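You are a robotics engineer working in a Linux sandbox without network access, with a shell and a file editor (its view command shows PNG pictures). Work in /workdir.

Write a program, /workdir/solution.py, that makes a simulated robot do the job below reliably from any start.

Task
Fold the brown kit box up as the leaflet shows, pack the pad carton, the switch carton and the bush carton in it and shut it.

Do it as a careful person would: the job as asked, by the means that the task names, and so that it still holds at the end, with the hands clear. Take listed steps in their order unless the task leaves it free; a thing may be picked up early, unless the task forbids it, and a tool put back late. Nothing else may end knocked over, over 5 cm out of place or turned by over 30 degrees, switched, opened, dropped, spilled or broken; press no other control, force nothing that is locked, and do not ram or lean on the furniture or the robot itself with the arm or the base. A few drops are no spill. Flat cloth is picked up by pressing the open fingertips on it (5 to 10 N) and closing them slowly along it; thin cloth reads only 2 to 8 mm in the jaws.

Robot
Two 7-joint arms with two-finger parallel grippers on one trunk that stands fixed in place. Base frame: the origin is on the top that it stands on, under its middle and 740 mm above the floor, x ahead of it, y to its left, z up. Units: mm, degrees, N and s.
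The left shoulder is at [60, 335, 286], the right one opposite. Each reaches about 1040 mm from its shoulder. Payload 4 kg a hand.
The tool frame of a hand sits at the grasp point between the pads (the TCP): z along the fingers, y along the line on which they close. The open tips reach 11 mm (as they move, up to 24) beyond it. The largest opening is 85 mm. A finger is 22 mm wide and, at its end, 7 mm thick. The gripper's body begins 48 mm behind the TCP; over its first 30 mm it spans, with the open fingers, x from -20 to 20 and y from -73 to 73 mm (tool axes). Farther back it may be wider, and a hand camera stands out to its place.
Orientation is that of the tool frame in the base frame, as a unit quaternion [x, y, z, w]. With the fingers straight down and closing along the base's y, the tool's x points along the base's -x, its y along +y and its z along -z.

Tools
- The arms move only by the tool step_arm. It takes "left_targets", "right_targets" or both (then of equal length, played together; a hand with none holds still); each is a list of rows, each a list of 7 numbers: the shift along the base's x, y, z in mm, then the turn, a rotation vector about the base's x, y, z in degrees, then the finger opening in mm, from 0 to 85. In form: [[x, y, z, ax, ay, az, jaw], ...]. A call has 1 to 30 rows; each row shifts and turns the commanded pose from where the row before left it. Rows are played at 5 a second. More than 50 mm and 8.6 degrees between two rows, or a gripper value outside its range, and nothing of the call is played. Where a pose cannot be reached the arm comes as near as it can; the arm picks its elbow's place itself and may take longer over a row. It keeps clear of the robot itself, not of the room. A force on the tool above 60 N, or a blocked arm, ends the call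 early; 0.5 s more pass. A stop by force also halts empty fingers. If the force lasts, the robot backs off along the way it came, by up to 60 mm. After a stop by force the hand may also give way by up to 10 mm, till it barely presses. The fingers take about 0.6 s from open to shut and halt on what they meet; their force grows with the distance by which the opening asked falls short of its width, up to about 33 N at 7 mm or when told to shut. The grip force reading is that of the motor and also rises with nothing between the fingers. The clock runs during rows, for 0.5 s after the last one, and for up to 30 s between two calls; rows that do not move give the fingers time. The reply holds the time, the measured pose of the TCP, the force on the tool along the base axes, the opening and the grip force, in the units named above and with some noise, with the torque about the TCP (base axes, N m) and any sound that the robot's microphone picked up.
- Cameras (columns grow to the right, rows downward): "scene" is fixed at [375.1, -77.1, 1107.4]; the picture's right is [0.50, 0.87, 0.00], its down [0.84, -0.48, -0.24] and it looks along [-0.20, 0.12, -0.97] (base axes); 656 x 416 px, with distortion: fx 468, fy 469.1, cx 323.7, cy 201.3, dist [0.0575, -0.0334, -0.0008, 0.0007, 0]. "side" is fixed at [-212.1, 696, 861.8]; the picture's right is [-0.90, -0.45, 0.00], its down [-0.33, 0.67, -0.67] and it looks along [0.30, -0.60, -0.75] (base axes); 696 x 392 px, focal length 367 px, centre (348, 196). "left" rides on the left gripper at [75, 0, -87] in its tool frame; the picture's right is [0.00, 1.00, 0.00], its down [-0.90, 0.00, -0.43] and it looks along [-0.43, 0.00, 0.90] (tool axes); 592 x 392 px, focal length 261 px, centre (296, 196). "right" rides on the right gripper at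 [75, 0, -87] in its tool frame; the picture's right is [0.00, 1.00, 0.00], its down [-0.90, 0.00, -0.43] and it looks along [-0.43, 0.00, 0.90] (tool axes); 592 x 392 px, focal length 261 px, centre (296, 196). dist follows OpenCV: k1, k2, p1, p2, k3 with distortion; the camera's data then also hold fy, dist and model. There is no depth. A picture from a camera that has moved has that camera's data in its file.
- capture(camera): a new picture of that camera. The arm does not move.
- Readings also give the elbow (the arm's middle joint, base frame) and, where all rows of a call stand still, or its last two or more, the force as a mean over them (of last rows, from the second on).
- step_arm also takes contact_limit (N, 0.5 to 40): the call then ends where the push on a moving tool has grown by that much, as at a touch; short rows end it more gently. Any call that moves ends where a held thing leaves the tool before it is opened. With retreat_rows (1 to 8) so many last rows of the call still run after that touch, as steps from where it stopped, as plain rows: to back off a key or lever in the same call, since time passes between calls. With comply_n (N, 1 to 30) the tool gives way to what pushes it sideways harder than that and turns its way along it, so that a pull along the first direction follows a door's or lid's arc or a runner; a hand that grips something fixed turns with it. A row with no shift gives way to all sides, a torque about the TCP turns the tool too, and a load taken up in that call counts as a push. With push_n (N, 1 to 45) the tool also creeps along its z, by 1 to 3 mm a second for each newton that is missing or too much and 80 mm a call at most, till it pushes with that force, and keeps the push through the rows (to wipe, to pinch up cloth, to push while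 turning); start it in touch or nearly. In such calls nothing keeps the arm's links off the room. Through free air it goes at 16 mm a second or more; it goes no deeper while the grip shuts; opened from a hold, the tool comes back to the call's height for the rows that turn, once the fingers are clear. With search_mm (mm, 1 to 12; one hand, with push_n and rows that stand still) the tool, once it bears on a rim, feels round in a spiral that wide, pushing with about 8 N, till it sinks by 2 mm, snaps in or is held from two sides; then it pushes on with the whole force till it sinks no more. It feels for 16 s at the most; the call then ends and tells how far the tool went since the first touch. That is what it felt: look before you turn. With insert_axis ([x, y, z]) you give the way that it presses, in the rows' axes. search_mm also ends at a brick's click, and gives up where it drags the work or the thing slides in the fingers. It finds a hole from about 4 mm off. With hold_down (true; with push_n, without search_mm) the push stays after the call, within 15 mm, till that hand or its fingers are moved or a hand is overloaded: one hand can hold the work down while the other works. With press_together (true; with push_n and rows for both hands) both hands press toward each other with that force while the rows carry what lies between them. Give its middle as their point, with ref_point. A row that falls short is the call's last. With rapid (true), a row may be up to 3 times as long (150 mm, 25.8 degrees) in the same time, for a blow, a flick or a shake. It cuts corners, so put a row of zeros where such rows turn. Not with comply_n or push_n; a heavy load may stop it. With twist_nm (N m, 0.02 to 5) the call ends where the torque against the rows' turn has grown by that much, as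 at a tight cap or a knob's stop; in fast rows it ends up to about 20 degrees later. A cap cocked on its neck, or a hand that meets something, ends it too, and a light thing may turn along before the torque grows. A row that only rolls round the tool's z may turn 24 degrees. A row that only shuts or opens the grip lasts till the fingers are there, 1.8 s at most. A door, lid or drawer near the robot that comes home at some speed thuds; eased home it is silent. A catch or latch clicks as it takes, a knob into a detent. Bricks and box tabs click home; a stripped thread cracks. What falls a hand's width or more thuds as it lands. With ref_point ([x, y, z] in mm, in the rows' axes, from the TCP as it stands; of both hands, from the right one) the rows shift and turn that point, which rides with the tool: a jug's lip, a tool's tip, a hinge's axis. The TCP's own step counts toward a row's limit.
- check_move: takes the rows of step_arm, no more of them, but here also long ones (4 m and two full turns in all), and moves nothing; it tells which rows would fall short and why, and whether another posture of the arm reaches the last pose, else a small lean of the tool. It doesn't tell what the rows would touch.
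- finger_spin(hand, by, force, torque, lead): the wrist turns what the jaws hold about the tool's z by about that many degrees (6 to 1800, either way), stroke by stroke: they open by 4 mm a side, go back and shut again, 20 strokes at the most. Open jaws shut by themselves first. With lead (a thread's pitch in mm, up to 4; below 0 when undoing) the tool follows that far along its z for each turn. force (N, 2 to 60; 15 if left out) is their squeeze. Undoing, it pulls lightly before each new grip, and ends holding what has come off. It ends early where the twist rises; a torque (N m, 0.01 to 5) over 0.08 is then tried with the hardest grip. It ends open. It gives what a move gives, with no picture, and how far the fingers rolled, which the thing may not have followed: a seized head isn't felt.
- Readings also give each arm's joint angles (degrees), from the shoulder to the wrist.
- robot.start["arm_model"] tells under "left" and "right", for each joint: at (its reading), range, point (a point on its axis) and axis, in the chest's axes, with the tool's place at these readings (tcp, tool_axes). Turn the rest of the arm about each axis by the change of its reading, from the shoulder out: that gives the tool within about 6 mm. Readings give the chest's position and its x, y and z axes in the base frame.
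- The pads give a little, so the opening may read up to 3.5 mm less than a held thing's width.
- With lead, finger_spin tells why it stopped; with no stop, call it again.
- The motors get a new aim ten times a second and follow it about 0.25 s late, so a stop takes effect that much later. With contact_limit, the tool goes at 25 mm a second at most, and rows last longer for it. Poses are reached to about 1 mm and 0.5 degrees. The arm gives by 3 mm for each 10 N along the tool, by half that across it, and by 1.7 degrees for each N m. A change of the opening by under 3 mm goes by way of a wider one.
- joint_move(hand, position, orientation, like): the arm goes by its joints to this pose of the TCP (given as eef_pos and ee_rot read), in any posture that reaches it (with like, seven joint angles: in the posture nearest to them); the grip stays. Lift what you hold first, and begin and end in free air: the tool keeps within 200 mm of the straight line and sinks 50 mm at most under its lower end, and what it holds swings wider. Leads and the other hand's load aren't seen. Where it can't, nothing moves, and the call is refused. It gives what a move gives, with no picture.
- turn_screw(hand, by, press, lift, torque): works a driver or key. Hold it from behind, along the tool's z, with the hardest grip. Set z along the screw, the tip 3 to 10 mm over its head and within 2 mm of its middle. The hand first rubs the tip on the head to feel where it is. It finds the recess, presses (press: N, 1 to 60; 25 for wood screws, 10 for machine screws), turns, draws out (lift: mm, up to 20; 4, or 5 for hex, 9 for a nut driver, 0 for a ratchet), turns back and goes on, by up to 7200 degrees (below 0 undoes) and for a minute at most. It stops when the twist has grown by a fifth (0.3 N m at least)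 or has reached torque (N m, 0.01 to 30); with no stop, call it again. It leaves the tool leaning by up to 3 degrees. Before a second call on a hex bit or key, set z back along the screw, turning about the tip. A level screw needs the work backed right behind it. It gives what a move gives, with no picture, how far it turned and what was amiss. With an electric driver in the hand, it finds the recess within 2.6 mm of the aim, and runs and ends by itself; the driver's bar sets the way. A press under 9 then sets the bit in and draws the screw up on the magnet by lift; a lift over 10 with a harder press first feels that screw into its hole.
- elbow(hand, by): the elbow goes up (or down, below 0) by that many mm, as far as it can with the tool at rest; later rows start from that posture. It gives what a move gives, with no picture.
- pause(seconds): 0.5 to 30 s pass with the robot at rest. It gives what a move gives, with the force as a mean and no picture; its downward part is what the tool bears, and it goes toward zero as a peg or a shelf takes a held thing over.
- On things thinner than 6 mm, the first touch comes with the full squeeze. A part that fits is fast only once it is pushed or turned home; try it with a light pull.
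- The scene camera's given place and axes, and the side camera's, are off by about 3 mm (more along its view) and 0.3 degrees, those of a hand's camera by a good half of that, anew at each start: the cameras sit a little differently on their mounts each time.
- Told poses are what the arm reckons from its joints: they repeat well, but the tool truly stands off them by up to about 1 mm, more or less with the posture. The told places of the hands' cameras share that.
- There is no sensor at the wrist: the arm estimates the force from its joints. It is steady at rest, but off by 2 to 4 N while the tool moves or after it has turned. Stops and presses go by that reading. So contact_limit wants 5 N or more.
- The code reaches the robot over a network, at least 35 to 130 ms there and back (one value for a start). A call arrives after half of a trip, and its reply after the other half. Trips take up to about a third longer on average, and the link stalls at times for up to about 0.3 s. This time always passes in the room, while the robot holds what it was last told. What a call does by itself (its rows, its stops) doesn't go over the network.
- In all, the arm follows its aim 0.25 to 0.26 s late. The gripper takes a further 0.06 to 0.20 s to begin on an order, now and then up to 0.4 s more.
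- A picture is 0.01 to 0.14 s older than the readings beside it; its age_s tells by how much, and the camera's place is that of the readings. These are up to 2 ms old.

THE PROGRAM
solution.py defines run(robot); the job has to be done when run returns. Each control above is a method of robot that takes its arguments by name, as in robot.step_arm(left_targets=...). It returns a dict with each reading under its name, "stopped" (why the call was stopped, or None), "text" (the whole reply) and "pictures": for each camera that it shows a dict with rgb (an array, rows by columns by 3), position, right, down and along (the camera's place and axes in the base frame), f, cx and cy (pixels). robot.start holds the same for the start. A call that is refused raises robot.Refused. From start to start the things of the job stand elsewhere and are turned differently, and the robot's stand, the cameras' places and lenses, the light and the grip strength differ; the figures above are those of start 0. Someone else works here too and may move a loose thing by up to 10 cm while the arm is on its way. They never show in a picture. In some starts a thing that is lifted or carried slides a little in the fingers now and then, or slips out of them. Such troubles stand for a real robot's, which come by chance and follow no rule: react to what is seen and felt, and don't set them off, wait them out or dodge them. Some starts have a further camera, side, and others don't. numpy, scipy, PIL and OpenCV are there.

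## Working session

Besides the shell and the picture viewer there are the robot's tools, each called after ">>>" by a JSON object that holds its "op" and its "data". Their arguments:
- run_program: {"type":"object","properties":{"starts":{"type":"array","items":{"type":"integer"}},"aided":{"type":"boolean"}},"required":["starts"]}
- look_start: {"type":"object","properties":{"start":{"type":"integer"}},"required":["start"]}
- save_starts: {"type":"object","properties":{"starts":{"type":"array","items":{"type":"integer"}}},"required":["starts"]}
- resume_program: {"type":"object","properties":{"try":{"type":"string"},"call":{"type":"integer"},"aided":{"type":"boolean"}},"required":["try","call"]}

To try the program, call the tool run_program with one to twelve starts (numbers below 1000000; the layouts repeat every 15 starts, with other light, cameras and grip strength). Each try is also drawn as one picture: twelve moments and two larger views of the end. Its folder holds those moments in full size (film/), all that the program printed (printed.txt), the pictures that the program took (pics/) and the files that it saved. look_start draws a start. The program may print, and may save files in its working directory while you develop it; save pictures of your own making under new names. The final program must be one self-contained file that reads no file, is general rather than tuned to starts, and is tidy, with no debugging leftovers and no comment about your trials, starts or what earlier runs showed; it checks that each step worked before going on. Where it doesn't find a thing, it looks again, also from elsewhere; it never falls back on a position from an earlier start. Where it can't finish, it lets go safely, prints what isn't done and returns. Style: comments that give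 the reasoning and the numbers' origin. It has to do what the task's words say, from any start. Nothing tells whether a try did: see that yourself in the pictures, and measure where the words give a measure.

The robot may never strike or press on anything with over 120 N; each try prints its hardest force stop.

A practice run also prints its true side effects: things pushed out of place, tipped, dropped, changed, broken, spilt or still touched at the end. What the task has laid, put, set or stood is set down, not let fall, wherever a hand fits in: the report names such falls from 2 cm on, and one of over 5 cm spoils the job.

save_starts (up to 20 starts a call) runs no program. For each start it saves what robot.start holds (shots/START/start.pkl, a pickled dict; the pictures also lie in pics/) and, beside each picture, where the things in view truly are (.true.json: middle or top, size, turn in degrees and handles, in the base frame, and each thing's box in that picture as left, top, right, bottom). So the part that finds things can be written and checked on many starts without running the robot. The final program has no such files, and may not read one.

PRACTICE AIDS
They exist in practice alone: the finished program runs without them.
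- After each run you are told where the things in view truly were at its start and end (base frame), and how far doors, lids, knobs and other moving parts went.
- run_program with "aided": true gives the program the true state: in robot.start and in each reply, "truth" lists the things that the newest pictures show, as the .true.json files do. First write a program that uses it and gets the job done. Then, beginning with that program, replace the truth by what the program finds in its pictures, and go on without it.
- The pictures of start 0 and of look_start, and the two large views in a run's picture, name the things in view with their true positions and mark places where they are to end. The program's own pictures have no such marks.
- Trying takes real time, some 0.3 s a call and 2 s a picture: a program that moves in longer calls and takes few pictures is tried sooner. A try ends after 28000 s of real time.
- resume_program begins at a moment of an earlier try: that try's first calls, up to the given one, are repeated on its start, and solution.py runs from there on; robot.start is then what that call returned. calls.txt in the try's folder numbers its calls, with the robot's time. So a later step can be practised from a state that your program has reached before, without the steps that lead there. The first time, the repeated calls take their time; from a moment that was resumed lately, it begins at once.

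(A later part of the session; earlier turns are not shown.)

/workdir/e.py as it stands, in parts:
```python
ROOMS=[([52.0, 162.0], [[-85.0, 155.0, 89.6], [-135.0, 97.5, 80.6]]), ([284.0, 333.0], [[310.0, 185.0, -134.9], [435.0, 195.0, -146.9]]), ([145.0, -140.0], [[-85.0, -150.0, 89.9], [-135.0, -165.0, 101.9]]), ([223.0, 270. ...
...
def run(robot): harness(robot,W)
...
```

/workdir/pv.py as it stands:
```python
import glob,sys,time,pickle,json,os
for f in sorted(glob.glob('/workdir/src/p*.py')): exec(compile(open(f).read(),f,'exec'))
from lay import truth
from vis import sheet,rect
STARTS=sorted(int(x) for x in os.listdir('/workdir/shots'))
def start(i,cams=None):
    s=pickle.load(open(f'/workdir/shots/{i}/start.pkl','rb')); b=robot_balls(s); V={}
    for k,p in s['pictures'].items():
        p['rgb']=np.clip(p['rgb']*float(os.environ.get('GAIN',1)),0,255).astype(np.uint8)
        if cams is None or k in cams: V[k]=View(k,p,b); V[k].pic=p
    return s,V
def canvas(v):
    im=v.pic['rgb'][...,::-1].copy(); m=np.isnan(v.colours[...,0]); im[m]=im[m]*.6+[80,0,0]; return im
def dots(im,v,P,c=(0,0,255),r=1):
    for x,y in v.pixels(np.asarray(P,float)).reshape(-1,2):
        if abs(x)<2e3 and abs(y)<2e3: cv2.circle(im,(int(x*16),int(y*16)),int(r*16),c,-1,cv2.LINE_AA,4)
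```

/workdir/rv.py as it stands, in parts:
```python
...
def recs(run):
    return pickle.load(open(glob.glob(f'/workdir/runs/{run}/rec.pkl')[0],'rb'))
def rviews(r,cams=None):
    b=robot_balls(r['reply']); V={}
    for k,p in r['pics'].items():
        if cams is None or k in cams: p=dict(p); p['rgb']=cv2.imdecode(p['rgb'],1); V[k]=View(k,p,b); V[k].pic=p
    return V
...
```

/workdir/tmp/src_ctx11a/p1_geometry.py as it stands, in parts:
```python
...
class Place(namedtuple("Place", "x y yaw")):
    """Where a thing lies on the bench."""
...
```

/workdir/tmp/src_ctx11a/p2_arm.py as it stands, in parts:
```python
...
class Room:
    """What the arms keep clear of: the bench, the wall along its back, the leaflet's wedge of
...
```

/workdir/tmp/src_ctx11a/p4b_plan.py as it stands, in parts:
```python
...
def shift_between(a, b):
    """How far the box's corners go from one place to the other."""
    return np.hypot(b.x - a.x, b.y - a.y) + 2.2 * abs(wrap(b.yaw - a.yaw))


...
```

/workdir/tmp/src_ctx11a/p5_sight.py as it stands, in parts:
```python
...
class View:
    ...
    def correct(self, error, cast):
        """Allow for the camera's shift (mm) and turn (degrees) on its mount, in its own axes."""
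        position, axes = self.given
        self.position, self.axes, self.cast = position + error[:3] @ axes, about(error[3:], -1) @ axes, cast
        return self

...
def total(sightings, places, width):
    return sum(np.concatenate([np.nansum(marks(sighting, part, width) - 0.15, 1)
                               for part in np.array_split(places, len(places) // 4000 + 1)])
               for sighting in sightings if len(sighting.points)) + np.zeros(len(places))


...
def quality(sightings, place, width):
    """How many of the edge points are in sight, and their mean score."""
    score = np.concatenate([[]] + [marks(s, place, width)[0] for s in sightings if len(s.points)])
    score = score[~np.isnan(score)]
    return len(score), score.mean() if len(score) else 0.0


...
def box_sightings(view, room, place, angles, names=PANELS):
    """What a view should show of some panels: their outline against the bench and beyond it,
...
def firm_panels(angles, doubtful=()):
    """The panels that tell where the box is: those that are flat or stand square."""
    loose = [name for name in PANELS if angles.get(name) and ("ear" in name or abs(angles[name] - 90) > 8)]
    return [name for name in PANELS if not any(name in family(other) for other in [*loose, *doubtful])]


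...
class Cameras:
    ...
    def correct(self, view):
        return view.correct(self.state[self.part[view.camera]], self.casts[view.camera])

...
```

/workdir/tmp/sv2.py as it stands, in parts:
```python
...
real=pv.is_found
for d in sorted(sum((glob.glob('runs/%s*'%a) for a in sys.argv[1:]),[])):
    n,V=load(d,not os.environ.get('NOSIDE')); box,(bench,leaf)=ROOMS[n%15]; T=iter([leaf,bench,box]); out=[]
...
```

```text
Trying again, as the bush carton or the box isn't where it was.
Trying again, as the bush carton or the box isn't where it was.
Trying again, as the box isn't where it was.
Trying again, as the bush carton or the box isn't where it was.

start 6008: the program ran to its end; ended at 998 s after 567 calls; force stops 0; side effects: none; picture: runs/063_start6008/film.png
truly, at the start (base frame, mm): brown kit box middle [190.0, 145.0, 2.0], turned -24.0 degrees; pad carton middle [162.0, -244.0, 10.0], turned 0.0 degrees; brown kit box inside top [191.0, 146.0, 3.0], turned -24.0 degrees; switch carton middle [184.0, -125.0, 13.0], turned -37.0 degrees; bush carton middle [280.0, -118.0, 10.0], turned 89.0 degrees; brown kit box right back ear middle [348.0, 198.0, 2.0], turned to 0.0 degrees (shut 90.0, open 0.0); brown kit box right side middle [303.0, 95.0, 2.0], turned to 0.0 degrees (shut 90.0, open 0.0); brown kit box right lid wing middle [384.0, 305.0, 2.0], turned to 0.0 degrees (shut 90.0, open 0.0); brown kit box back wall middle [236.0, 248.0, 2.0], turned to -0.0 degrees (shut 90.0, open 0.0); brown kit box right front ear middle [257.0, -8.0, 2.0], turned to -0.0 degrees (shut 90.0, open 0.0); brown kit box lid middle [279.0, 347.0, 2.0], turned to -0.0 degrees (shut 90.0, open 0.0); brown kit box front wall middle [144.0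, 41.0, 2.0], turned to -0.0 degrees (shut 90.0, open 0.0); brown kit box lid flap middle [321.0, 442.0, 2.0], turned to 0.0 degrees (shut 90.0, open 0.0); brown kit box wall top middle [132.0, 14.0, 2.0], turned to -0.0 degrees (shut 90.0, open 0.0); brown kit box left back ear middle [123.0, 298.0, 2.0], turned to 0.0 degrees (shut 90.0, open 0.0); brown kit box inner wall middle [120.0, -13.0, 2.0], turned to -0.0 degrees (shut 90.0, open 0.0)
truly, at the end (base frame, mm): brown kit box middle [159.0, 97.0, 2.0], turned -121.0 degrees; pad carton middle [161.0, 99.0, 13.0], turned -30.0 degrees; brown kit box inside top [160.0, 97.0, 3.0], turned -121.0 degrees; switch carton middle [131.0, 47.0, 16.0], turned -31.0 degrees; bush carton middle [190.0, 148.0, 13.0], turned 149.0 degrees; brown kit box left back ear middle [265.0, 113.0, 28.0], turned to 89.5 degrees (shut 90.0, open 0.0); brown kit box back wall middle [234.0, 53.0, 28.0], turned to 87.7 degrees (shut 90.0, open 0.0); brown kit box left lid wing middle [209.0, 173.0, 32.0], turned to 93.6 degrees (shut 90.0, open 0.0); brown kit box left side middle [208.0, 181.0, 28.0], turned to 89.7 degrees (shut 90.0, open 0.0); brown kit box lid middle [165.0, 94.0, 53.0], turned to 93.6 degrees (shut 90.0, open 0.0); brown kit box left front ear middle [121.0, 198.0, 28.0], turned to 89.6 degrees (shut 90.0, open 0.0); brown kit box wall top middle [87.0, 140.0, 55.0], turned to 85.8 degrees (shut 90.0, open 0.0); brown kit box lid flap middle [94.0, 136.0, 29.0], turned to 86.2 degrees (shut 90.0, open 0.0); brown kit box right lid wing middle [116.0, 17.0, 32.0], turned to 94.4 degrees (shut 90.0, open 0.0); brown kit box inner wall middle [90.0, 138.0, 29.0], turned to 93.4 degrees (shut 90.0, open 0.0);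 brown kit box front wall middle [84.0, 142.0, 28.0], turned to 89.5 degrees (shut 90.0, open 0.0)
truly, parts that move: brown kit box right back ear turns from 90 (shut) to 0 (open) degrees: 0 at the start, -68.7 to 150.8 on the way, 89.5 at the end; brown kit box right side turns from 90 (shut) to 0 (open) degrees: 0 at the start, 0 to 158 on the way, 89.9 at the end; brown kit box right lid wing turns from 90 (shut) to 0 (open) degrees: 0 at the start, 0 to 162.7 on the way, 94.4 at the end; brown kit box back wall turns from 90 (shut) to 0 (open) degrees: -0 at the start, -0.1 to 90.5 on the way, 87.7 at the end; brown kit box right front ear turns from 90 (shut) to 0 (open) degrees: -0 at the start, -68.7 to 146.9 on the way, 89.6 at the end; brown kit box lid turns from 90 (shut) to 0 (open) degrees: -0 at the start, -0.9 to 93.6 on the way, 93.6 at the end; brown kit box front wall turns from 90 (shut) to 0 (open) degrees: -0 at the start, -0.1 to 90.6 on the way, 89.5 at the end; brown kit box lid flap turns from 90 (shut) to 0 (open) degrees: 0 at the start, -0.5 to 109.8 on the way, 86.2 at the end
Trying again, as the bush carton isn't where it was.

start 6009: the program ran to its end; ended at 1081 s after 596 calls; force stops 0; side effects: none; picture: runs/063_start6009/film.png
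truly, at the start (base frame, mm): brown kit box middle [203.0, 127.0, 2.0], turned -9.0 degrees; pad carton middle [13.0, -109.0, 10.0], turned -87.0 degrees; brown kit box inside top [204.0, 129.0, 3.0], turned -9.0 degrees; switch carton middle [125.0, -213.0, 13.0], turned -52.0 degrees; bush carton middle [267.0, -141.0, 10.0], turned 166.0 degrees; brown kit box right back ear middle [343.0, 218.0, 2.0], turned to 0.0 degrees (shut 90.0, open 0.0); brown kit box right side middle [325.0, 107.0, 2.0], turned to -0.0 degrees (shut 90.0, open 0.0); brown kit box right lid wing middle [351.0, 331.0, 2.0], turned to 0.0 degrees (shut 90.0, open 0.0); brown kit box right front ear middle [307.0, -4.0, 2.0], turned to -0.0 degrees (shut 90.0, open 0.0); brown kit box back wall middle [222.0, 239.0, 2.0], turned to -0.0 degrees (shut 90.0, open 0.0); brown kit box lid middle [239.0, 345.0, 2.0], turned to 0.0 degrees (shut 90.0, open 0.0); brown kit box front wall middle [185.0, 15.0, 2.0], turned to -0.0 degrees (shut 90.0, open 0.0)
truly, at the end (base frame, mm): brown kit box middle [153.0, 97.0, 2.0], turned -125.0 degrees; pad carton middle [146.0, 101.0, 13.0], turned -35.0 degrees; brown kit box inside top [155.0, 96.0, 3.0], turned -125.0 degrees; switch carton middle [125.0, 51.0, 16.0], turned -36.0 degrees; bush carton middle [187.0, 139.0, 13.0], turned 145.0 degrees; brown kit box left back ear middle [260.0, 104.0, 28.0], turned to 89.6 degrees (shut 90.0, open 0.0); brown kit box left lid wing middle [208.0, 169.0, 33.0], turned to 94.6 degrees (shut 90.0, open 0.0); brown kit box left side middle [209.0, 176.0, 28.0], turned to 89.4 degrees (shut 90.0, open 0.0); brown kit box back wall middle [225.0, 47.0, 28.0], turned to 87.7 degrees (shut 90.0,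 open 0.0); brown kit box lid middle [159.0, 93.0, 53.0], turned to 93.1 degrees (shut 90.0, open 0.0)
truly, parts that move: brown kit box right back ear turns from 90 (shut) to 0 (open) degrees: 0 at the start, -68.3 to 152.5 on the way, 89.5 at the end; brown kit box right side turns from 90 (shut) to 0 (open) degrees: -0 at the start, -0 to 157.9 on the way, 89.8 at the end; brown kit box right lid wing turns from 90 (shut) to 0 (open) degrees: 0 at the start, 0 to 156.3 on the way, 90.8 at the end; brown kit box right front ear turns from 90 (shut) to 0 (open) degrees: -0 at the start, -68.4 to 147.9 on the way, 89.6 at the end; brown kit box back wall turns from 90 (shut) to 0 (open) degrees: -0 at the start, -0.1 to 90.5 on the way, 87.7 at the end; brown kit box lid turns from 90 (shut) to 0 (open) degrees: 0 at the start, -0.9 to 93.1 on the way, 93.1 at the end; brown kit box front wall turns from 90 (shut) to 0 (open) degrees: -0 at the start, -0.1 to 90.6 on the way, 89.5 at the end; brown kit box wall top turns from 90 (shut) to 0 (open) degrees: -0 at the start, -0 to 88.2 on the way, 84.8 at the end
Trying again, as the box isn't where it was.
Trying again, as the lid stands at 10 degrees only.

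start 6010: the program ran to its end; ended at 1394 s after 739 calls; force stops 0; side effects: none; picture: runs/063_start6010/film.png
truly, at the start (base frame, mm): brown kit box middle [55.0, 159.0, 2.0], turned 3.0 degrees; pad carton middle [79.0, -111.0, 10.0], turned -3.0 degrees; brown kit box inside top [55.0, 161.0, 3.0], turned 3.0 degrees; switch carton middle [156.0, -178.0, 13.0], turned -178.0 degrees; bush carton middle [215.0, -42.0, 10.0], turned -39.0 degrees; brown kit box right back ear middle [172.0, 278.0, 2.0], turned to 0.0 degrees (shut 90.0, open 0.0); brown kit box right lid wing middle [156.0, 390.0, 2.0], turned to 0.0 degrees (shut 90.0, open 0.0); brown kit box right side middle [178.0, 166.0, 2.0], turned to 0.0 degrees (shut 90.0, open 0.0); brown kit box right front ear middle [184.0, 54.0, 2.0], turned to -0.0 degrees (shut 90.0, open 0.0)
truly, at the end (base frame, mm): brown kit box middle [112.0, -117.0, 2.0], turned -50.0 degrees; pad carton middle [109.0, -114.0, 13.0], turned -139.0 degrees; switch carton middle [147.0, -155.0, 16.0], turned -140.0 degrees; bush carton middle [76.0, -72.0, 13.0], turned 40.0 degrees; brown kit box back wall middle [180.0, -61.0, 28.0], turned to 87.7 degrees (shut 90.0, open 0.0); brown kit box right lid wing middle [172.0, -184.0, 33.0], turned to 96.0 degrees (shut 90.0, open 0.0); brown kit box right side middle [174.0, -192.0, 28.0], turned to 89.6 degrees (shut 90.0, open 0.0); brown kit box lid middle [117.0, -113.0, 53.0], turned to 93.2 degrees (shut 90.0, open 0.0); brown kit box left back ear middle [133.0, -12.0, 28.0], turned to 89.5 degrees (shut 90.0, open 0.0)
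truly, parts that move: brown kit box right back ear turns from 90 (shut) to 0 (open) degrees: 0 at the start, -66.2 to 148.3 on the way, 89.5 at the end; brown kit box right lid wing turns from 90 (shut) to 0 (open) degrees: 0 at the start, 0 to 165.7 on the way, 96 at the end; brown kit box right side turns from 90 (shut) to 0 (open) degrees: 0 at the start, 0 to 157.2 on the way, 89.6 at the end; brown kit box right front ear turns from 90 (shut) to 0 (open) degrees: -0 at the start, -66.2 to 146 on the way, 89.6 at the end; brown kit box front wall turns from 90 (shut) to 0 (open) degrees: -0 at the start, -0.1 to 90.6 on the way, 89.5 at the end; brown kit box wall top turns from 90 (shut) to 0 (open) degrees: -0 at the start, -0 to 91.8 on the way, 89.2 at the end; brown kit box inner wall turns from 90 (shut) to 0 (open) degrees: -0 at the start, -0 to 127.1 on the way, 90.1 at the end; brown kit box left side turns from 90 (shut) to 0 (open) degrees: 0 at the start, 0 to 157.3 on the way, 89.4 at the end
Trying again, as the bush carton didn't get to its place.
Trying again, as the box isn't where it was.
Trying again, as the pad carton didn't get to its place.

start 6012: the program ran to its end; ended at 977 s after 560 calls; force stops 1, the hardest at 60 N; side effects: none; picture: runs/063_start6012/film.png
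truly, at the start (base frame, mm): brown kit box middle [102.0, 167.0, 2.0], turned -5.0 degrees; pad carton middle [50.0, -113.0, 10.0], turned 151.0 degrees; brown kit box inside top [102.0, 169.0, 3.0], turned -5.0 degrees; switch carton middle [136.0, -211.0, 13.0], turned 3.0 degrees; bush carton middle [219.0, -101.0, 10.0], turned 162.0 degrees; brown kit box right back ear middle [235.0, 268.0, 2.0], turned to 0.0 degrees (shut 90.0, open 0.0); brown kit box right side middle [225.0, 156.0, 2.0], turned to 0.0 degrees (shut 90.0, open 0.0); brown kit box right front ear middle [214.0, 44.0, 2.0], turned to -0.0 degrees (shut 90.0, open 0.0); brown kit box right lid wing middle [235.0, 381.0, 2.0], turned to 0.0 degrees (shut 90.0, open 0.0); brown kit box back wall middle [112.0, 280.0, 2.0], turned to -0.0 degrees (shut 90.0, open 0.0)
truly, at the end (base frame, mm): brown kit box middle [135.0, 105.0, 2.0], turned -118.0 degrees; pad carton middle [138.0, 105.0, 13.0], turned 153.0 degrees; brown kit box inside top [136.0, 104.0, 3.0], turned -118.0 degrees; switch carton middle [109.0, 55.0, 16.0], turned 152.0 degrees; bush carton middle [162.0, 150.0, 13.0], turned -28.0 degrees; brown kit box left back ear middle [240.0, 124.0, 28.0], turned to 89.5 degrees (shut 90.0, open 0.0); brown kit box left lid wing middle [181.0, 182.0, 32.0], turned to 94.3 degrees (shut 90.0, open 0.0); brown kit box left side middle [180.0, 190.0, 28.0], turned to 89.8 degrees (shut 90.0, open 0.0); brown kit box back wall middle [212.0, 63.0, 28.0], turned to 87.7 degrees (shut 90.0, open 0.0); brown kit box lid middle [141.0, 101.0, 52.0], turned to 93.8 degrees (shut 90.0, open 0.0); brown kit box right back ear middle [176.0, 6.0, 28.0], turned to 89.5 degrees (shut 90.0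, open 0.0); brown kit box wall top middle [61.0, 144.0, 55.0], turned to 86.3 degrees (shut 90.0, open 0.0); brown kit box lid flap middle [68.0, 140.0, 28.0], turned to 86.0 degrees (shut 90.0, open 0.0); brown kit box inner wall middle [64.0, 142.0, 29.0], turned to 93.0 degrees (shut 90.0, open 0.0); brown kit box right lid wing middle [96.0, 24.0, 32.0], turned to 96.8 degrees (shut 90.0, open 0.0); brown kit box front wall middle [58.0, 146.0, 28.0], turned to 89.5 degrees (shut 90.0, open 0.0)
truly, parts that move: brown kit box right back ear turns from 90 (shut) to 0 (open) degrees: 0 at the start, -40.4 to 151.8 on the way, 89.5 at the end; brown kit box right side turns from 90 (shut) to 0 (open) degrees: 0 at the start, 0 to 149.9 on the way, 89.5 at the end; brown kit box right front ear turns from 90 (shut) to 0 (open) degrees: -0 at the start, -40.5 to 147.5 on the way, 89.6 at the end; brown kit box right lid wing turns from 90 (shut) to 0 (open) degrees: 0 at the start, 0 to 166.6 on the way, 96.8 at the end; brown kit box back wall turns from 90 (shut) to 0 (open) degrees: -0 at the start, -0.1 to 90.5 on the way, 87.7 at the end; brown kit box inner wall turns from 90 (shut) to 0 (open) degrees: -0 at the start, -0 to 123.1 on the way, 93 at the end; brown kit box wall top turns from 90 (shut) to 0 (open) degrees: -0 at the start, -0 to 89.3 on the way, 86.3 at the end; brown kit box front wall turns from 90 (shut) to 0 (open) degrees: -0 at the start, -0.1 to 90.6 on the way, 89.5 at the end
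Trying again, as the left hand was stopped.

start 6014: the program ran to its end; ended at 846 s after 455 calls; force stops 0; side effects: kit box is still touched; picture: runs/063_start6014/film.png
truly, at the start (base frame, mm): brown kit box middle [259.0, 337.0, 2.0], turned 135.0 degrees; pad carton middle [569.0, 566.0, 10.0], turned -11.0 degrees; brown kit box inside top [258.0, 336.0, 3.0], turned 135.0 degrees; switch carton middle [304.0, 617.0, 13.0], turned 110.0 degrees; bush carton middle [398.0, 576.0, 10.0], turned -79.0 degrees; leaflet middle [407.0, 44.0, 133.0], turned -152.0 degrees; brown kit box left back ear middle [267.0, 170.0, 2.0], turned to 0.0 degrees (shut 90.0, open 0.0); brown kit box inner wall middle [380.0, 459.0, 2.0], turned to -0.0 degrees (shut 90.0, open 0.0); brown kit box left side middle [346.0, 250.0, 2.0], turned to 0.0 degrees (shut 90.0, open 0.0); brown kit box wall top middle [360.0, 438.0, 2.0], turned to -0.0 degrees (shut 90.0, open 0.0); brown kit box left lid wing middle [180.0, 98.0, 2.0], turned to 0.0 degrees (shut 90.0, open 0.0); brown kit box front wall middle [339.0, 417.0, 2.0], turned to -0.0 degrees (shut 90.0, open 0.0); brown kit box right front ear middle [251.0, 503.0, 2.0], turned to -0.0 degrees (shut 90.0, open 0.0); brown kit box left front ear middle [425.0, 330.0, 2.0], turned to -0.0 degrees (shut 90.0, open 0.0); brown kit box back wall middle [179.0, 256.0, 2.0], turned to -0.0 degrees (shut 90.0, open 0.0); brown kit box lid middle [103.0, 180.0, 2.0], turned to 0.0 degrees (shut 90.0, open 0.0)
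truly, at the end (base frame, mm): brown kit box middle [393.0, 401.0, 2.0], turned 65.0 degrees; pad carton middle [569.0, 566.0, 10.0], turned -11.0 degrees; brown kit box inside top [391.0, 401.0, 3.0], turned 65.0 degrees; switch carton middle [399.0, 702.0, 13.0], turned 110.0 degrees; bush carton middle [523.0, 683.0, 10.0], turned -78.0 degrees; brown kit box back wall middle [290.0, 449.0, 2.0], turned to 0.0 degrees (shut 90.0, open 0.0); brown kit box wall top middle [468.0, 365.0, 54.0], turned to 91.4 degrees (shut 90.0, open 0.0); brown kit box inner wall middle [465.0, 367.0, 28.0], turned to 87.9 degrees (shut 90.0, open 0.0); brown kit box front wall middle [471.0, 364.0, 28.0], turned to 89.5 degrees (shut 90.0, open 0.0); brown kit box left back ear middle [247.0, 344.0, 28.0], turned to -33.1 degrees (shut 90.0, open 0.0); brown kit box left side middle [352.0, 313.0, 28.0], turned to 89.5 degrees (shut 90.0, open 0.0); brown kit box left front ear middle [440.0, 304.0, 28.0], turned to 89.6 degrees (shut 90.0, open 0.0); brown kit box right front ear middle [497.0, 427.0, 28.0], turned to 89.6 degrees (shut 90.0, open 0.0); brown kit box right side middle [434.0, 488.0, 28.0], turned to 89.5 degrees (shut 90.0, open 0.0); brown kit box right back ear middle [343.0, 548.0, 28.0], turned to -33.0 degrees (shut 90.0, open 0.0); brown kit box lid middle [192.0, 494.0, 2.0], turned to -0.0 degrees (shut 90.0, open 0.0)
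truly, parts that move: brown kit box left back ear turns from 90 (shut) to 0 (open) degrees: 0 at the start, -68 to 0 on the way, -33.1 at the end; brown kit box inner wall turns from 90 (shut) to 0 (open) degrees: -0 at the start, -0 to 126.6 on the way, 87.9 at the end; brown kit box left side turns from 90 (shut) to 0 (open) degrees: 0 at the start, 0 to 157.8 on the way, 89.5 at the end; brown kit box wall top turns from 90 (shut) to 0 (open) degrees: -0 at the start, -0 to 92 on the way, 91.4 at the end; brown kit box left lid wing turns from 90 (shut) to 0 (open) degrees: 0 at the start, 0 to 0 on the way, 0 at the end; brown kit box front wall turns from 90 (shut) to 0 (open) degrees: -0 at the start, -0.1 to 90.6 on the way, 89.5 at the end; brown kit box right front ear turns from 90 (shut) to 0 (open) degrees: -0 at the start, -68 to 148.5 on the way, 89.6 at the end; brown kit box left front ear turns from 90 (shut) to 0 (open) degrees: -0 at the start, -68.1 to 143.9 on the way, 89.6 at the end
Trying again, as the right hand was stopped.
Trying again, as the right hand was stopped.
Trying again, as the right hand was stopped.
Trying again, as the right hand was stopped.
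Trying again, as the right hand was stopped.
Trying again, as the right hand was stopped.
Trying again, as the right hand was stopped.
Trying again, as the right hand was stopped.
Trying again, as the tabs haven't clicked home.
```

```bash
cd /workdir; ./an 063 | cut -c1-900 | grep "6014\|6012\|6009\|6007\|6015\|6001"; echo; tail -22 runs/063_start6014/log.txt | cut -c1-330
```

```text
start6001  #44 M [375,436,431] | #186 frwa box [12,-7,-3] | #250 RETRY the arms can't reach the work | #254 M [281,323,307] | #356 RETRY the arms can't reach the work | #360 M [295,301,-33] | #568 li g90 | DONE t1071
start6007  #112 frwa box [2,6,2] | #174 M [282,337,386] | #419 bu box [-5,21,6] | #426 RETRY the bush carton or the box isn't where it was (box [-5,13,5] ) | #430 bu box [-16,19,-9] box [-8,16,2] | #434 RETRY the bush carton or the box isn't where it was (box [-28,51,-1] ) | #438 M [254,380,30] box [61,-120,-2] | #443 RETRY the box isn't where it was | #443 bu box [-13,38,8] | #449 RETRY the bush carton or the box isn't where it was (box [14,-37,-8] ) | #494 li g87 | DONE t865
start6009  #14 risi box [-6,2,-2] | #45 M [228,160,339] | #210 M [160,92,235] | #364 riwi box [-2,10,-3] box [-4,7,-1] | #396 fl box [-6,-5,2] box [6,3,-2] | #420 fl box [0,-15,5] | #433 RETRY the box isn't where it was way 497 340 | #511 li LOOK#551 LOOK#558 g10 g10 g10 | #558 RETRY the lid stands at 10 degrees only | #558 li g88 | DONE t1081
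start6012  #46 M [265,180,-1] | #65 lesi box [5,-2,2] | #95 lefrea {#103 row 3 (left hand):  passed its limit at 60 N (the readings  } | #103 RETRY the left hand was stopped | #126 rifrea LOOK#156 | #156 frwa box [-4,-6,-2] | #216 M [145,166,242] | #505 M [145,100,-118] | #519 li box [-5,2,2] g88 | DONE t977
start6014  #44 M [362,427,425] | #201 RETRY the right hand was stopped | #206 frwa {#227 row 15 (right hand): the arm was blocked; the commanded pos } | #227 RETRY the right hand was stopped | #232 frwa {#252 row 15 (right hand): the arm was blocked; the commanded pos } | #252 RETRY the right hand was stopped | #257 frwa {#277 row 15 (right hand): the arm was blocked; the commanded pos } | #277 RETRY the right hand was stopped | #289 frwa {#313 row 15 (right hand): the arm was blocked; the commanded pos } | #313 RETRY the right hand was stopped | #325 frwa {#348 row 15 (right hand): the arm was blocked; the commanded pos } | #348 RETRY the right hand was stopped | #358 frwa {#380 row 15 (right hand): the arm was blocked; the commanded pos } | #380 RETRY the right hand was stopped | #390 frwa {#412 row 15 (right hand): the arm was blocked; the commanded pos } | #412 RETRY the right hand w
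start6015  #52 M [225,-92,2] LOOK#101 LOOK#111 | #111 RETRY the switch carton didn't get to its place | #111 M [225,-92,1] REFUSED REFUSED | #259 frwa box [0,-6,-1] | #304 M [153,-172,338] | #350 M [113,-145,298] | #444 riwi box [-6,2,-2] box [7,-3,3] | #480 lewi box [-18,-12,0] box [-9,-6,0] | #516 fl box [-137,-73,-1] | #520 RETRY the box isn't where it was way 38 88 (box [182,103,0] ) | #524 RETRY no arm reaches | #524 M [105,-151,-52] | #524 RETRY no arm reaches | #524 M [105,-151,-52] | #524 RETRY no arm reaches | #534 M [105,-151,-52] LOOK#540 LOOK#551 UNSEEN#551 pad#551 [-171,-113 | #551 RETRY the pad carton isn't where it was (pad#564 [-12,11,0] ) | #564 fl box [13,19,-2] | #580 RETRY the box isn't where it was way 482 337 (box [-26,-27,3] ) | #589 fl LOOK#618 box [5,-2,2] LOOK#623 box [8,9,-2] | #623 fl box [-8,-1,-1] | #719 li HOPOFF g90 | DONE t1527

#93 t166 risi [361, 428, 65] l2 h54 1.0 g20 | top F[3,2,10] g86
#124 t214 lefrea [362, 427, 64] r12 h181 1.0 | top F[-1,-3,1] g84
#146 t244 rifrea [360, 423, 64] l4 h129 1.0 | top F[0,0,2] g84
#168 t277 frwa [360, 425, 63] r4 h44 0.8 g16 | over F[-2,-3,7] | pull 12 F[-3,11,8] | draw 12 F[-4,11,0] {#201 k, click row 15 (right hand): the arm was blocked; the commanded pos }
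#201 RETRY the right hand was stopped
#206 t339 frwa [359, 415, 63] r26 h44 0.8 | over F[-3,-2,4] | pull 9 F[-1,13,11] | draw 5 F[-2,8,1] {#227 row 15 (right hand): the arm was blocked; the commanded pos }
#227 RETRY the right hand was stopped
#232 t376 frwa [361, 414, 63] r26 h44 0.8 | over F[0,-2,3] | pull 9 F[0,12,10] | draw 9 F[-4,12,0] {#252 row 15 (right hand): the arm was blocked; the commanded pos }
#252 RETRY the right hand was stopped
#257 t413 frwa [362, 412, 64] r26 h44 0.8 | over F[-2,-2,2] | pull 9 F[-3,12,10] | draw 9 F[-3,11,1] {#277 row 15 (right hand): the arm was blocked; the commanded pos }
#277 RETRY the right hand was stopped
#289 t479 frwa [363, 411, 64] r26 h44 0.8 | over F[0,-2,3] | pull 9 F[-4,10,10] | draw 5 F[-5,8,3] {#313 row 15 (right hand): the arm was blocked; the commanded pos }
#313 RETRY the right hand was stopped
#325 t569 frwa [365, 409, 65] r16 h79 0.6 | over F[-1,-2,3] | pull 11 F[-5,11,14] | draw 9 F[-4,9,-2] {#348 row 15 (right hand): the arm was blocked; the commanded pos }
#348 RETRY the right hand was stopped
#358 t642 frwa [369, 407, 65] r16 h79 0.6 | over F[-1,-2,3] | pull 8 F[-6,11,14] | draw 8 F[-4,10,-1] {#380 row 15 (right hand): the arm was blocked; the commanded pos }
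#380 RETRY the right hand was stopped
#390 t714 frwa [373, 406, 66] r16 h79 0.6 | over F[-2,-2,2] | pull 8 F[-7,10,13] | draw 8 F[-3,11,0] {#412 row 15 (right hand): the arm was blocked; the commanded pos }
#412 RETRY the right hand was stopped
#421 t784 frwa [376, 405, 67] l8 h55 0.6 | over F[0,2,2] | pull 1 F[2,12,6] | draw 1 F[0,10,-2] | press F[4,12,36] | draw 12 F[1,4,2] | press F[1,4,34] | draw 12 F[0,2,0] | press F[-1,2,36]
#455 RETRY the tabs haven't clicked home
FAILED enough
```

```bash
cd /workdir && sed -n '/^def firm_panels/,/^def crease_scores/p' src/p5_sight.py; cat tmp/rp.py; grep -n -B3 -A3 "passed its limit" runs/063_start6012/log.txt | cut -c1-260; tail -14 runs/063_start6009/log.txt | cut -c1-260
```

```text
def firm_panels(angles, doubtful=()):
    """The panels that tell where the box is: those that are flat or stand square."""
    loose = [name for name in PANELS if angles.get(name) and ("ear" in name or abs(angles[name] - 90) > 8)]
    return [name for name in PANELS if not any(name in family(other) for other in [*loose, *doubtful])]


def track(sightings, place, step, lever):
    """Where a thing now is that lay at a place: close by, unless it fits well, and far better,
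    within the 100 mm by which someone may have moved it. While an arm hides the thing, the best
    of so many wrong places scores up to 0.5."""
    near = settle(sightings, place, step / 3, step / 25, lever)
    shifts, turns = np.arange(-130, 131, step), np.degrees(step / lever) * np.arange(-6, 7)
    far = search(thinned(sightings, lever // 50 + 1), place + grid(shifts, shifts, turns), step, step / 17, lever)
    scores = total(sightings, np.array([near, far]), step / 5)
    better = scores[1] > 1.2 * max(scores[0], 0) + lever / 8
    hidden = quality(sightings, near, 3)[0] < 0.7 * quality(sightings, far, 3)[0]
    return far if better and is_seen(sightings, far, chance=0.5 if hidden else 0.25) else near


def sweep(name, low, high):
    return [{name: angle} for angle in range(low, high, 2)]


def crease_scores(views, room, place, angles, states):
# replay of recorded perception calls through the real Eyes code
from rv import *
from multiprocessing import Pool
ROOMS=json.load(open('/workdir/tmp/rooms.json'))
I=lambda p:str(np.round(p).astype(int).tolist()).replace(' ','')
D=lambda a,b:np.r_[a[0]-b[0],a[1]-b[1],wrap(a[2]-b[2])]
sh=lambda k:''.join(w[:2] for w in k.split())
class R(Eyes):
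    def __init__(s,cams): s.cameras=Cameras(cams); s.cams=cams; s.angles={}; s.cartons={}; s.packed={}; s.out=[]
    def load(s,r): s.V=list(rviews(r,s.cams).values()); s.r=r
    def views(s): return [s.cameras.correct(v) for v in s.V]
    def look_round(s,rise):
        s.load(s.round[0]); a=[v for v in s.views() if v.camera in HANDS]; s.load(s.round[1]); return a+s.views()
    def looks(s,*p):
        yield s.views(); s.out.append('LOOK#%d'%s.r['n'])
def f(a):
    run,cams=a; RR=recs(run); cams=[c for c in cams if c in RR[0]['pics']]; e=R(cams); out=e.out; t0=time.time(); EB=[]; EC={}; last=None; what=os.environ.get('W','bgc')
    e.load(RR[0]); e.round=RR[1:3]
    try: e.survey()
    except Trouble as x: print(run,'SURVEY',x,*out); return
    r=RR[3]; out+=[I(D(e.room.bench,ROOMS[str(int(run.split('start')[1])%15)][0])),I(D(e.box,tplace(r)))]+[I(D(c.place,tplace(r,n+' carton')))+('' if c.size==CARTONS[n].size else 'SIDE') for n,c in e.cartons.items()]+['%.0fs'%(time.time()-t0)]
    for r in RR[3:]:
        if r['kind'] not in('box','gauge','carton','cartons') or (r['kind'],r['n'])==last or r['box'] is None: continue
        last=r['kind'],r['n']; e.load(r); e.angles=dict(r['angles']); e.box=Place(*r['box']); T=tplace(r); ta=tangles(r)
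        if abs(e.angles.get('lid',0)-ta.get('lid',0))>25 and r['kind']!='gauge': continue
        if r['kind']=='box' and 'b' in what:
            ok=e.spot_box(); S=[s for v in e.views() for s in box_sightings(v,e.room,e.box,e.angles,firm_panels(e.angles))]; q=quality(S,e.box,3)
            EB.append([norm(D(e.box,T)[:2]),abs(D(e.box,T)[2]),q[1]-1.4/q[0]**.5])
            if not ok or EB[-1][0]>4.5: out.append('box#%d%s%s/%.2f'%(r['n'],I(D(e.box,T)),ok,q[1]))
        elif r['kind']=='gauge' and 'g' in what:
            name,ex,C=r['args'] if len(r['args'])==3 else (*list(r['args'][0].items())[0],r['args'][1]); t=ta[name]+(ta.get('wall top',0) if name=='inner wall' else 0)
            if not isinstance(C[0],dict): C=[{name:c} for c in C] if name!='lid' else [{**e.angles,**dict(zip(LID,st))} for st in [*itertools.product(range(16,90,2),range(10,60,7),[64]),*((89,l,88) for l in range(66,97))]]
            g=e.gauge(name,ex,C)
            if name=='lid': out.append('bw%d/%d'%(e.angles['back wall'],ta['back wall']))
            if abs(g-t)>3.5: out.append('%s#%d:%.0f/%.0f'%(sh(name),r['n'],g,t))
        elif r['kind'][0]=='c' and 'c' in what:
            e.box=T
            for n in r['args'][:1] or [n for n,c in r['cartons'].items() if not c[2]]:
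                p,size,z=r['cartons'][n]; e.cartons[n]=old=Carton(Place(*p),size,z)
                try: e.see_carton(n)
                except Trouble as x: out.append('#%d %s'%(r['n'],x))
                c=e.cartons[n]; d=D(c.place,tplace(r,n+' carton'))
                if n+' carton' in r['fresh']:
                    EC.setdefault(r['kind'],[]).append([norm(d[:2]),abs(wrap(2*d[2])/2),c is old])
                    if norm(d[:2])>(4 if r['args'] else 8) or (r['args'] and c is old): out.append('%s#%d%s%s'%(n,r['n'],I(d),'unseen'*(c is old)))
    if EB: EB=np.array(EB); out+=['| box %.1f/%.1f a%.1f q%.2f'%(np.median(EB[:,0]),*EB.max(0)[:2],EB[:,2].min())]
    for k,x in EC.items(): x=np.array(x); out+=['| %s %.1f/%.1f a%.0f un%d/%d'%(k,np.median(x[:,0]),*x.max(0)[:2],x[:,2].sum(),len(x))]
    print(run,len(cams),*out,'%.0fs'%(time.time()-t0),flush=True)
if __name__=='__main__': Pool(2).map(f,[(r,('scene','left','right')+('side',)*int(os.environ.get('SIDE',0))) for r in sys.argv[1:]],1)
2-#14 t16 risi [103, 169, -6] l19 h59 0.6 g36 | top F[2,-1,16] g86
3-#46 MOVE [99, 170, -7] [265, 180, -1]
4-#65 t144 lesi [266, 179, -1] r4 h181 1.0 (box [5, -2, 2] ) g16 | top F[-5,-2,12] g88
5:#95 t185 lefrea [270, 177, 1] r0 h181 0.7 {#103 row 3 (left hand):  passed its limit at 60 N (the readings  }
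6-#103 RETRY the left hand was stopped
7-#107 t197 lefrea [269, 177, 1] r0 h181 0.7 | top F[3,-1,-3] g84
8-#126 t228 rifrea [269, 177, 0] r0 h41 1.0 | top F[0,-3,-3] g2 LOOK#156 g84
#303 t542 bawa [159, 91, -125] r5 h69 0.5 | pinch 3 F[1,-2,-5] | top F[1,0,-12] g38 g18
#333 t600 lewi [156, 92, -124] r8 h177 1.0 g18 | top F[1,1,-1] g96
#364 t642 riwi [159, 90, -124] r13 h97 0.8 way 389 250 (box [-2, 10, -3] ) g16 | top F[1,-1,0] g104 (box [-4, 7, -1] )
#396 t690 fl [153, 112, -131] r4 h172 0.9 way 431 255 (box [-6, -5, 2] ) (box [6, 3, -2] ) | top F[1,0,-6] g60
#420 t731 fl [155, 112, -131]  way 242 171 way 495 330 (box [0, -15, 5] )
#433 RETRY the box isn't where it was way 497 340
#433 t754 fl [160, 92, -125]  way 509 341 way 492 324 | rocked F[0,1,-5] way 291 426 g34
#442 t774 pa [156, 92, -125]  C pad l [159, 92, -35] (pad#457 [1, -11, 180] )
#470 t838 sw [157, 92, -125]  C switch r [128, 45, -35]
#491 t873 bu [159, 92, -125]  C bush l [192, 135, -35]
#511 t901 li [157, 91, -125] l8 h0 0.5 | wings F[-1,1,-1] | stop F[1,2,-2] | flap F[1,1,-6] | down F[1,0,-2] | in F[0,2,-3] | shut F[1,1,-4] g10 LOOK#551 g10 LOOK#558 g10
#558 RETRY the lid stands at 10 degrees only
#558 t992 li [157, 94, -125] l8 h0 0.4 | wings F[1,2,1] | stop F[0,2,-2] | flap F[1,-4,-3] | down F[0,-1,0] | in F[1,5,6] | shut F[0,1,-1] g88
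DONE t1081
```

```bash
cd /workdir && cat rv.py | head -30; ./py -c "
from rv import *
for run,lo,hi in(('063_start6009',515,600),('063_start6007',419,450),('063_start6015',480,526)): print([(r['n'],r['kind'][0]) for r in recs(run) if lo<r['n']<hi])"; sed -n '100,104p' runs/063_start6012/calls.txt
```

```text
# recorded perception calls
from pv import *
def recs(run):
    return pickle.load(open(glob.glob(f'/workdir/runs/{run}/rec.pkl')[0],'rb'))
def rviews(r,cams=None):
    b=robot_balls(r['reply']); V={}
    for k,p in r['pics'].items():
        if cams is None or k in cams: p=dict(p); p['rgb']=cv2.imdecode(p['rgb'],1); V[k]=View(k,p,b); V[k].pic=p
    return V
def tplace(r,n='brown kit box'): t=r['th'][n]; return Place(*t['centre'][:2],t['yaw'])
def tangles(r): return {k:v['now'] for k,v in r['th'].items() if 'now' in v and k in PANELS}
if __name__=='__main__':
    R=recs(sys.argv[1]); ims=[]; k=float(sys.argv[3])
    for a in sys.argv[4:]:
        n,cams=a.split(':'); r=min(R,key=lambda r:abs(r['n']-int(n)))
        for c in cams.split(','):
            if c in r['pics']: im=cv2.resize(cv2.imdecode(r['pics'][c]['rgb'],1)[...,::-1],None,fx=k,fy=k,interpolation=cv2.INTER_AREA); cv2.putText(im,f"{r['n']} {c}",(3,14),0,.5,(255,0,255),1); ims.append(im)
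    sheet(ims,int(sys.argv[2]),'/workdir/tmp/a.jpg')
[(519, 'b'), (526, 'b'), (545, 'l'), (545, 'g'), (551, 'l'), (551, 'g'), (558, 'l'), (558, 'g'), (558, 'r'), (558, 'l'), (558, 'b'), (565, 'b'), (572, 'b'), (591, 'l'), (591, 'g')]
[(426, 'b'), (426, 'c'), (426, 'r'), (430, 'l'), (430, 'b'), (430, 'l'), (430, 'b'), (430, 'c'), (434, 'b'), (434, 'c'), (434, 'r'), (438, 'l'), (438, 'b'), (438, 'c'), (443, 'b'), (443, 'r'), (443, 'l'), (443, 'b'), (443, 'l'), (443, 'b'), (443, 'c'), (449, 'b'), (449, 'c'), (449, 'r')]
[(488, 'b'), (499, 'b'), (507, 'g'), (516, 'l'), (516, 'g'), (516, 'l'), (516, 'b'), (516, 'c'), (516, 'c'), (516, 'c'), (520, 'b'), (520, 'r'), (524, 'l'), (524, 'b'), (524, 'c'), (524, 'c'), (524, 'c'), (524, 'c'), (524, 'c'), (524, 'c'), (524, 'r'), (524, 'l'), (524, 'b'), (524, 'c'), (524, 'c'), (524, 'c'), (524, 'r'), (524, 'l'), (524, 'b'), (524, 'c'), (524, 'c'), (524, 'c'), (524, 'r')]
100 192.7 s capture
101 192.8 s capture
102 194.5 s step_arm
103 195.6 s step_arm
104 197.2 s step_arm
```

```bash
cd /workdir && ./py rv.py 063_start6009 3 .6 526:scene 545:scene,left && cp tmp/a.jpg tmp/r1.jpg && ./py rv.py 063_start6007 3 .6 426:scene,left,right && cp tmp/a.jpg tmp/r2.jpg && ./py rv.py 063_start6015 3 .6 520:scene,left,right && ./py -c "
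import cv2,numpy as np
I=[cv2.imread('tmp/%s.jpg'%k) for k in('r1','r2','a')];w=min(i.shape[1] for i in I);cv2.imwrite('tmp/a.jpg',np.vstack([i[:,:w] for i in I]))"
```

```text
(no output)
```

View /workdir/tmp/a.jpg

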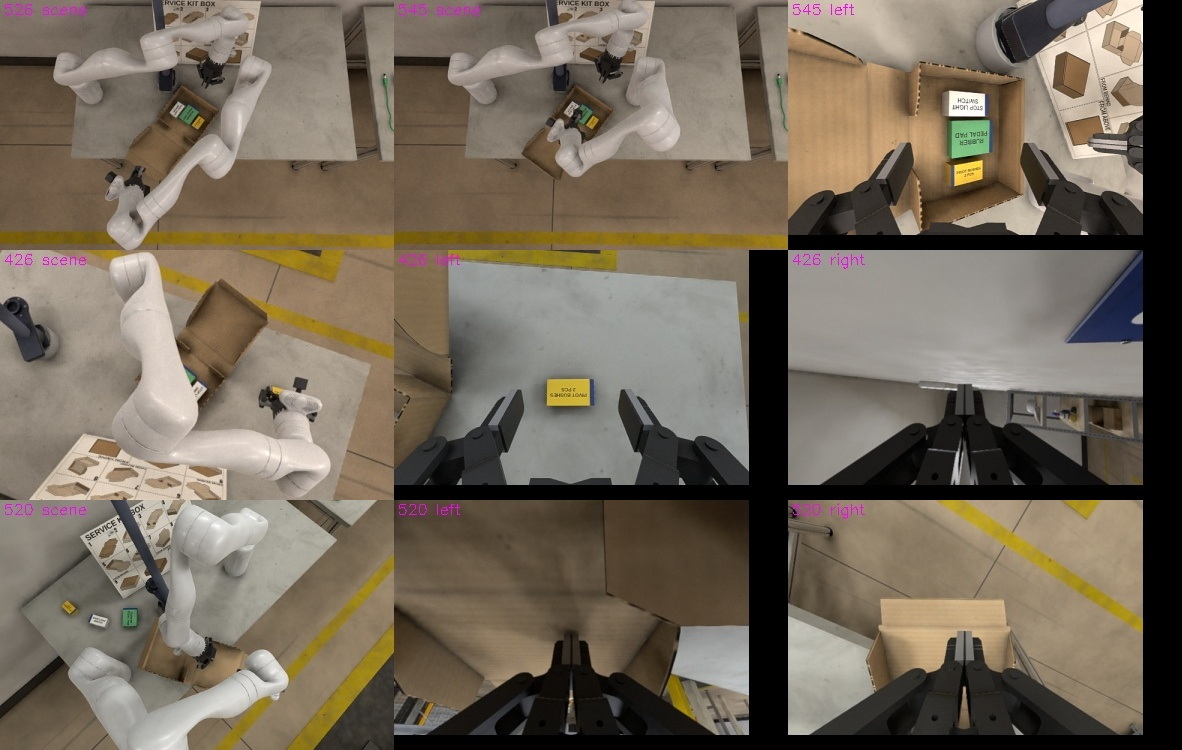

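```bash
cd /workdir && cat > tmp/jump.py <<'E'
# replays recorded spot_box calls after which the box estimate moved by over 9 mm (or was unseen)
from rv import *
from multiprocessing import Pool
exec(''.join(l for l in open('e.py') if l.startswith('ROOMS')))
def f(run):
    R=recs(run); n=int(run.split('start')[1]); room=Room(*map(Place._make,ROOMS[n%15][1])); out=[]
    for r,nx in zip(R,R[1:]):
        if r['kind']!='box' or shift_between(Place(*r['box']),Place(*nx['box']))<9: continue
        part,state,casts=r['cal']; V=[v.correct(state[part[k]],casts[k]) for k,v in rviews(r,part).items()]; a=r['angles']
        o=[]
        for p in (Place(*r['box']),Place(*nx['box'])):
            W=[s for v in V for s in box_sightings(v,room,p,a)]; F=[s for v in V for s in box_sightings(v,room,p,a,firm_panels(a))]
            o.append((total(W,np.array([p]),5)[0],*quality(F,p,3)))
        out.append('#%d d%.0f W%.0f>%.0f F%d/%.2f>%d/%.2f'%(r['n'],shift_between(Place(*r['box']),Place(*nx['box'])),o[0][0],o[1][0],*o[0][1:],*o[1][1:]))
    print(n,' | '.join(out).replace('0.','.'),flush=True)
if __name__=='__main__':
    for d in sorted(glob.glob('runs/%s*'%sys.argv[1])): f(d[5:])
E
./py tmp/jump.py 063
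```

```text
150 #165 d567 W207>-10 F303/.68>234/.09 | #298 d12 W239>331 F353/.44>345/.84 | #340 d260 W141>-38 F196/.75>317/.04 | #640 d47 W367>-5 F100/.75>184/.11
6001 #102 d247 W259>-63 F403/.71>397/.00 | #228 d21 W156>356 F404/.41>422/.82 | #296 d405 W432>-60 F526/.70>445/.01 | #367 d70 W353>5 F380/.79>328/.08
6002 #57 d85 W269>-44 F299/.77>438/.02 | #133 d70 W300>35 F316/.73>319/.18 | #363 d11 W89>175 F106/.32>105/.89 | #386 d14 W23>55 F207/.10>203/.20 | #393 d13 W70>149 F40/.29>67/.78 | #406 d14 W3>-9 F137/.02>134/.02 | #415 d13 W283>625 F528/.39>545/.79 | #475 d48 W212>-22 F181/.86>236/.07
6003 #92 d263 W451>-56 F769/.68>498/.03 | #99 d63 W-13>553 F927/.06>948/.67 | #103 d63 W515>-21 F885/.67>763/.05 | #109 d19 W214>501 F863/.33>871/.65 | #113 d19 W478>207 F848/.64>830/.33 | #274 d10 W153>229 F247/.46>242/.93 | #286 d218 W758>-75 F813/.86>723/.04 | #327 d383 W601>-69 F612/.85>484/.03
6005 #113 d168 W171>-76 F268/.69>438/.00 | #235 d12 W239>369 F428/.46>422/.88 | #263 d299 W530>-78 F595/.83>568/.02 | #305 d299 W458>-62 F521/.77>441/.02
6007 #152 d10 W208>333 F340/.47>340/.89 | #199 d307 W579>9 F622/.86>547/.10 | #426 d35 W289>72 F30/.79>60/.71 | #430 d25 W76>51 F60/.73>86/.53 | #430 d45 W52>134 F86/.52>102/.52 | #434 d23 W129>87 F101/.48>125/.46 | #438 d61 W89>143 F126/.48>242/.42 | #443 d141 W103>317 F192/.41>218/.75 | #449 d58 W274>41 F28/.83>85/.47 | #458 d58 W36>563 F508/.15>472/.84
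6008 #58 d57 W238>-50 F422/.55>428/.03 | #238 d302 W423>-72 F550/.72>614/.03 | #405 d15 W146>198 F146/.73>144/.81 | #512 d63 W283>3 F141/.80>151/.19
6009 #60 d66 W197>-45 F306/.62>444/.04 | #238 d326 W525>-44 F599/.85>798/.06 | #396 d11 W164>119 F200/.51>203/.49 | #403 d13 W229>250 F281/.49>279/.52 | #411 d10 W105>107 F142/.54>144/.56 | #433 d26 W285>481 F269/.43>269/.51
6010 #158 d304 W214>-52 F331/.69>491/.05 | #300 d10 W280>343 F401/.52>400/.79 | #311 d177 W274>-19 F346/.74>294/.07 | #467 d60 W289>90 F133/.61>177/.40 | #475 d71 W-18>535 F148/.15>148/.87 | #526 d10 W99>93 F95/.65>92/.68 | #685 d69 W289>81 F178/.85>179/.16
6012 #57 d178 W119>-33 F229/.60>239/.04 | #191 d11 W182>266 F354/.42>342/.80 | #227 d377 W262>-35 F380/.61>425/.07 | #511 d61 W282>-22 F139/.78>148/.10 | #526 d9 W364>521 F350/.46>331/.73
6014 #85 d292 W370>-89 F475/.77>625/.02
6015 #164 d319 W157>-29 F244/.74>296/.06 | #304 d9 W223>336 F386/.44>386/.82 | #317 d159 W316>-41 F343/.76>379/.02 | #362 d135 W332>7 F374/.79>371/.11 | #516 d11 W110>113 F68/.74>67/.70 | #520 d158 W102>35 F81/.45>118/.62 | #524 d210 W37>163 F111/.65>109/.32 | #580 d29 W193>116 F126/.44>152/.49 | #589 d45 W102>475 F261/.47>237/.68 | #633 d11 W146>164 F156/.35>156/.27
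```

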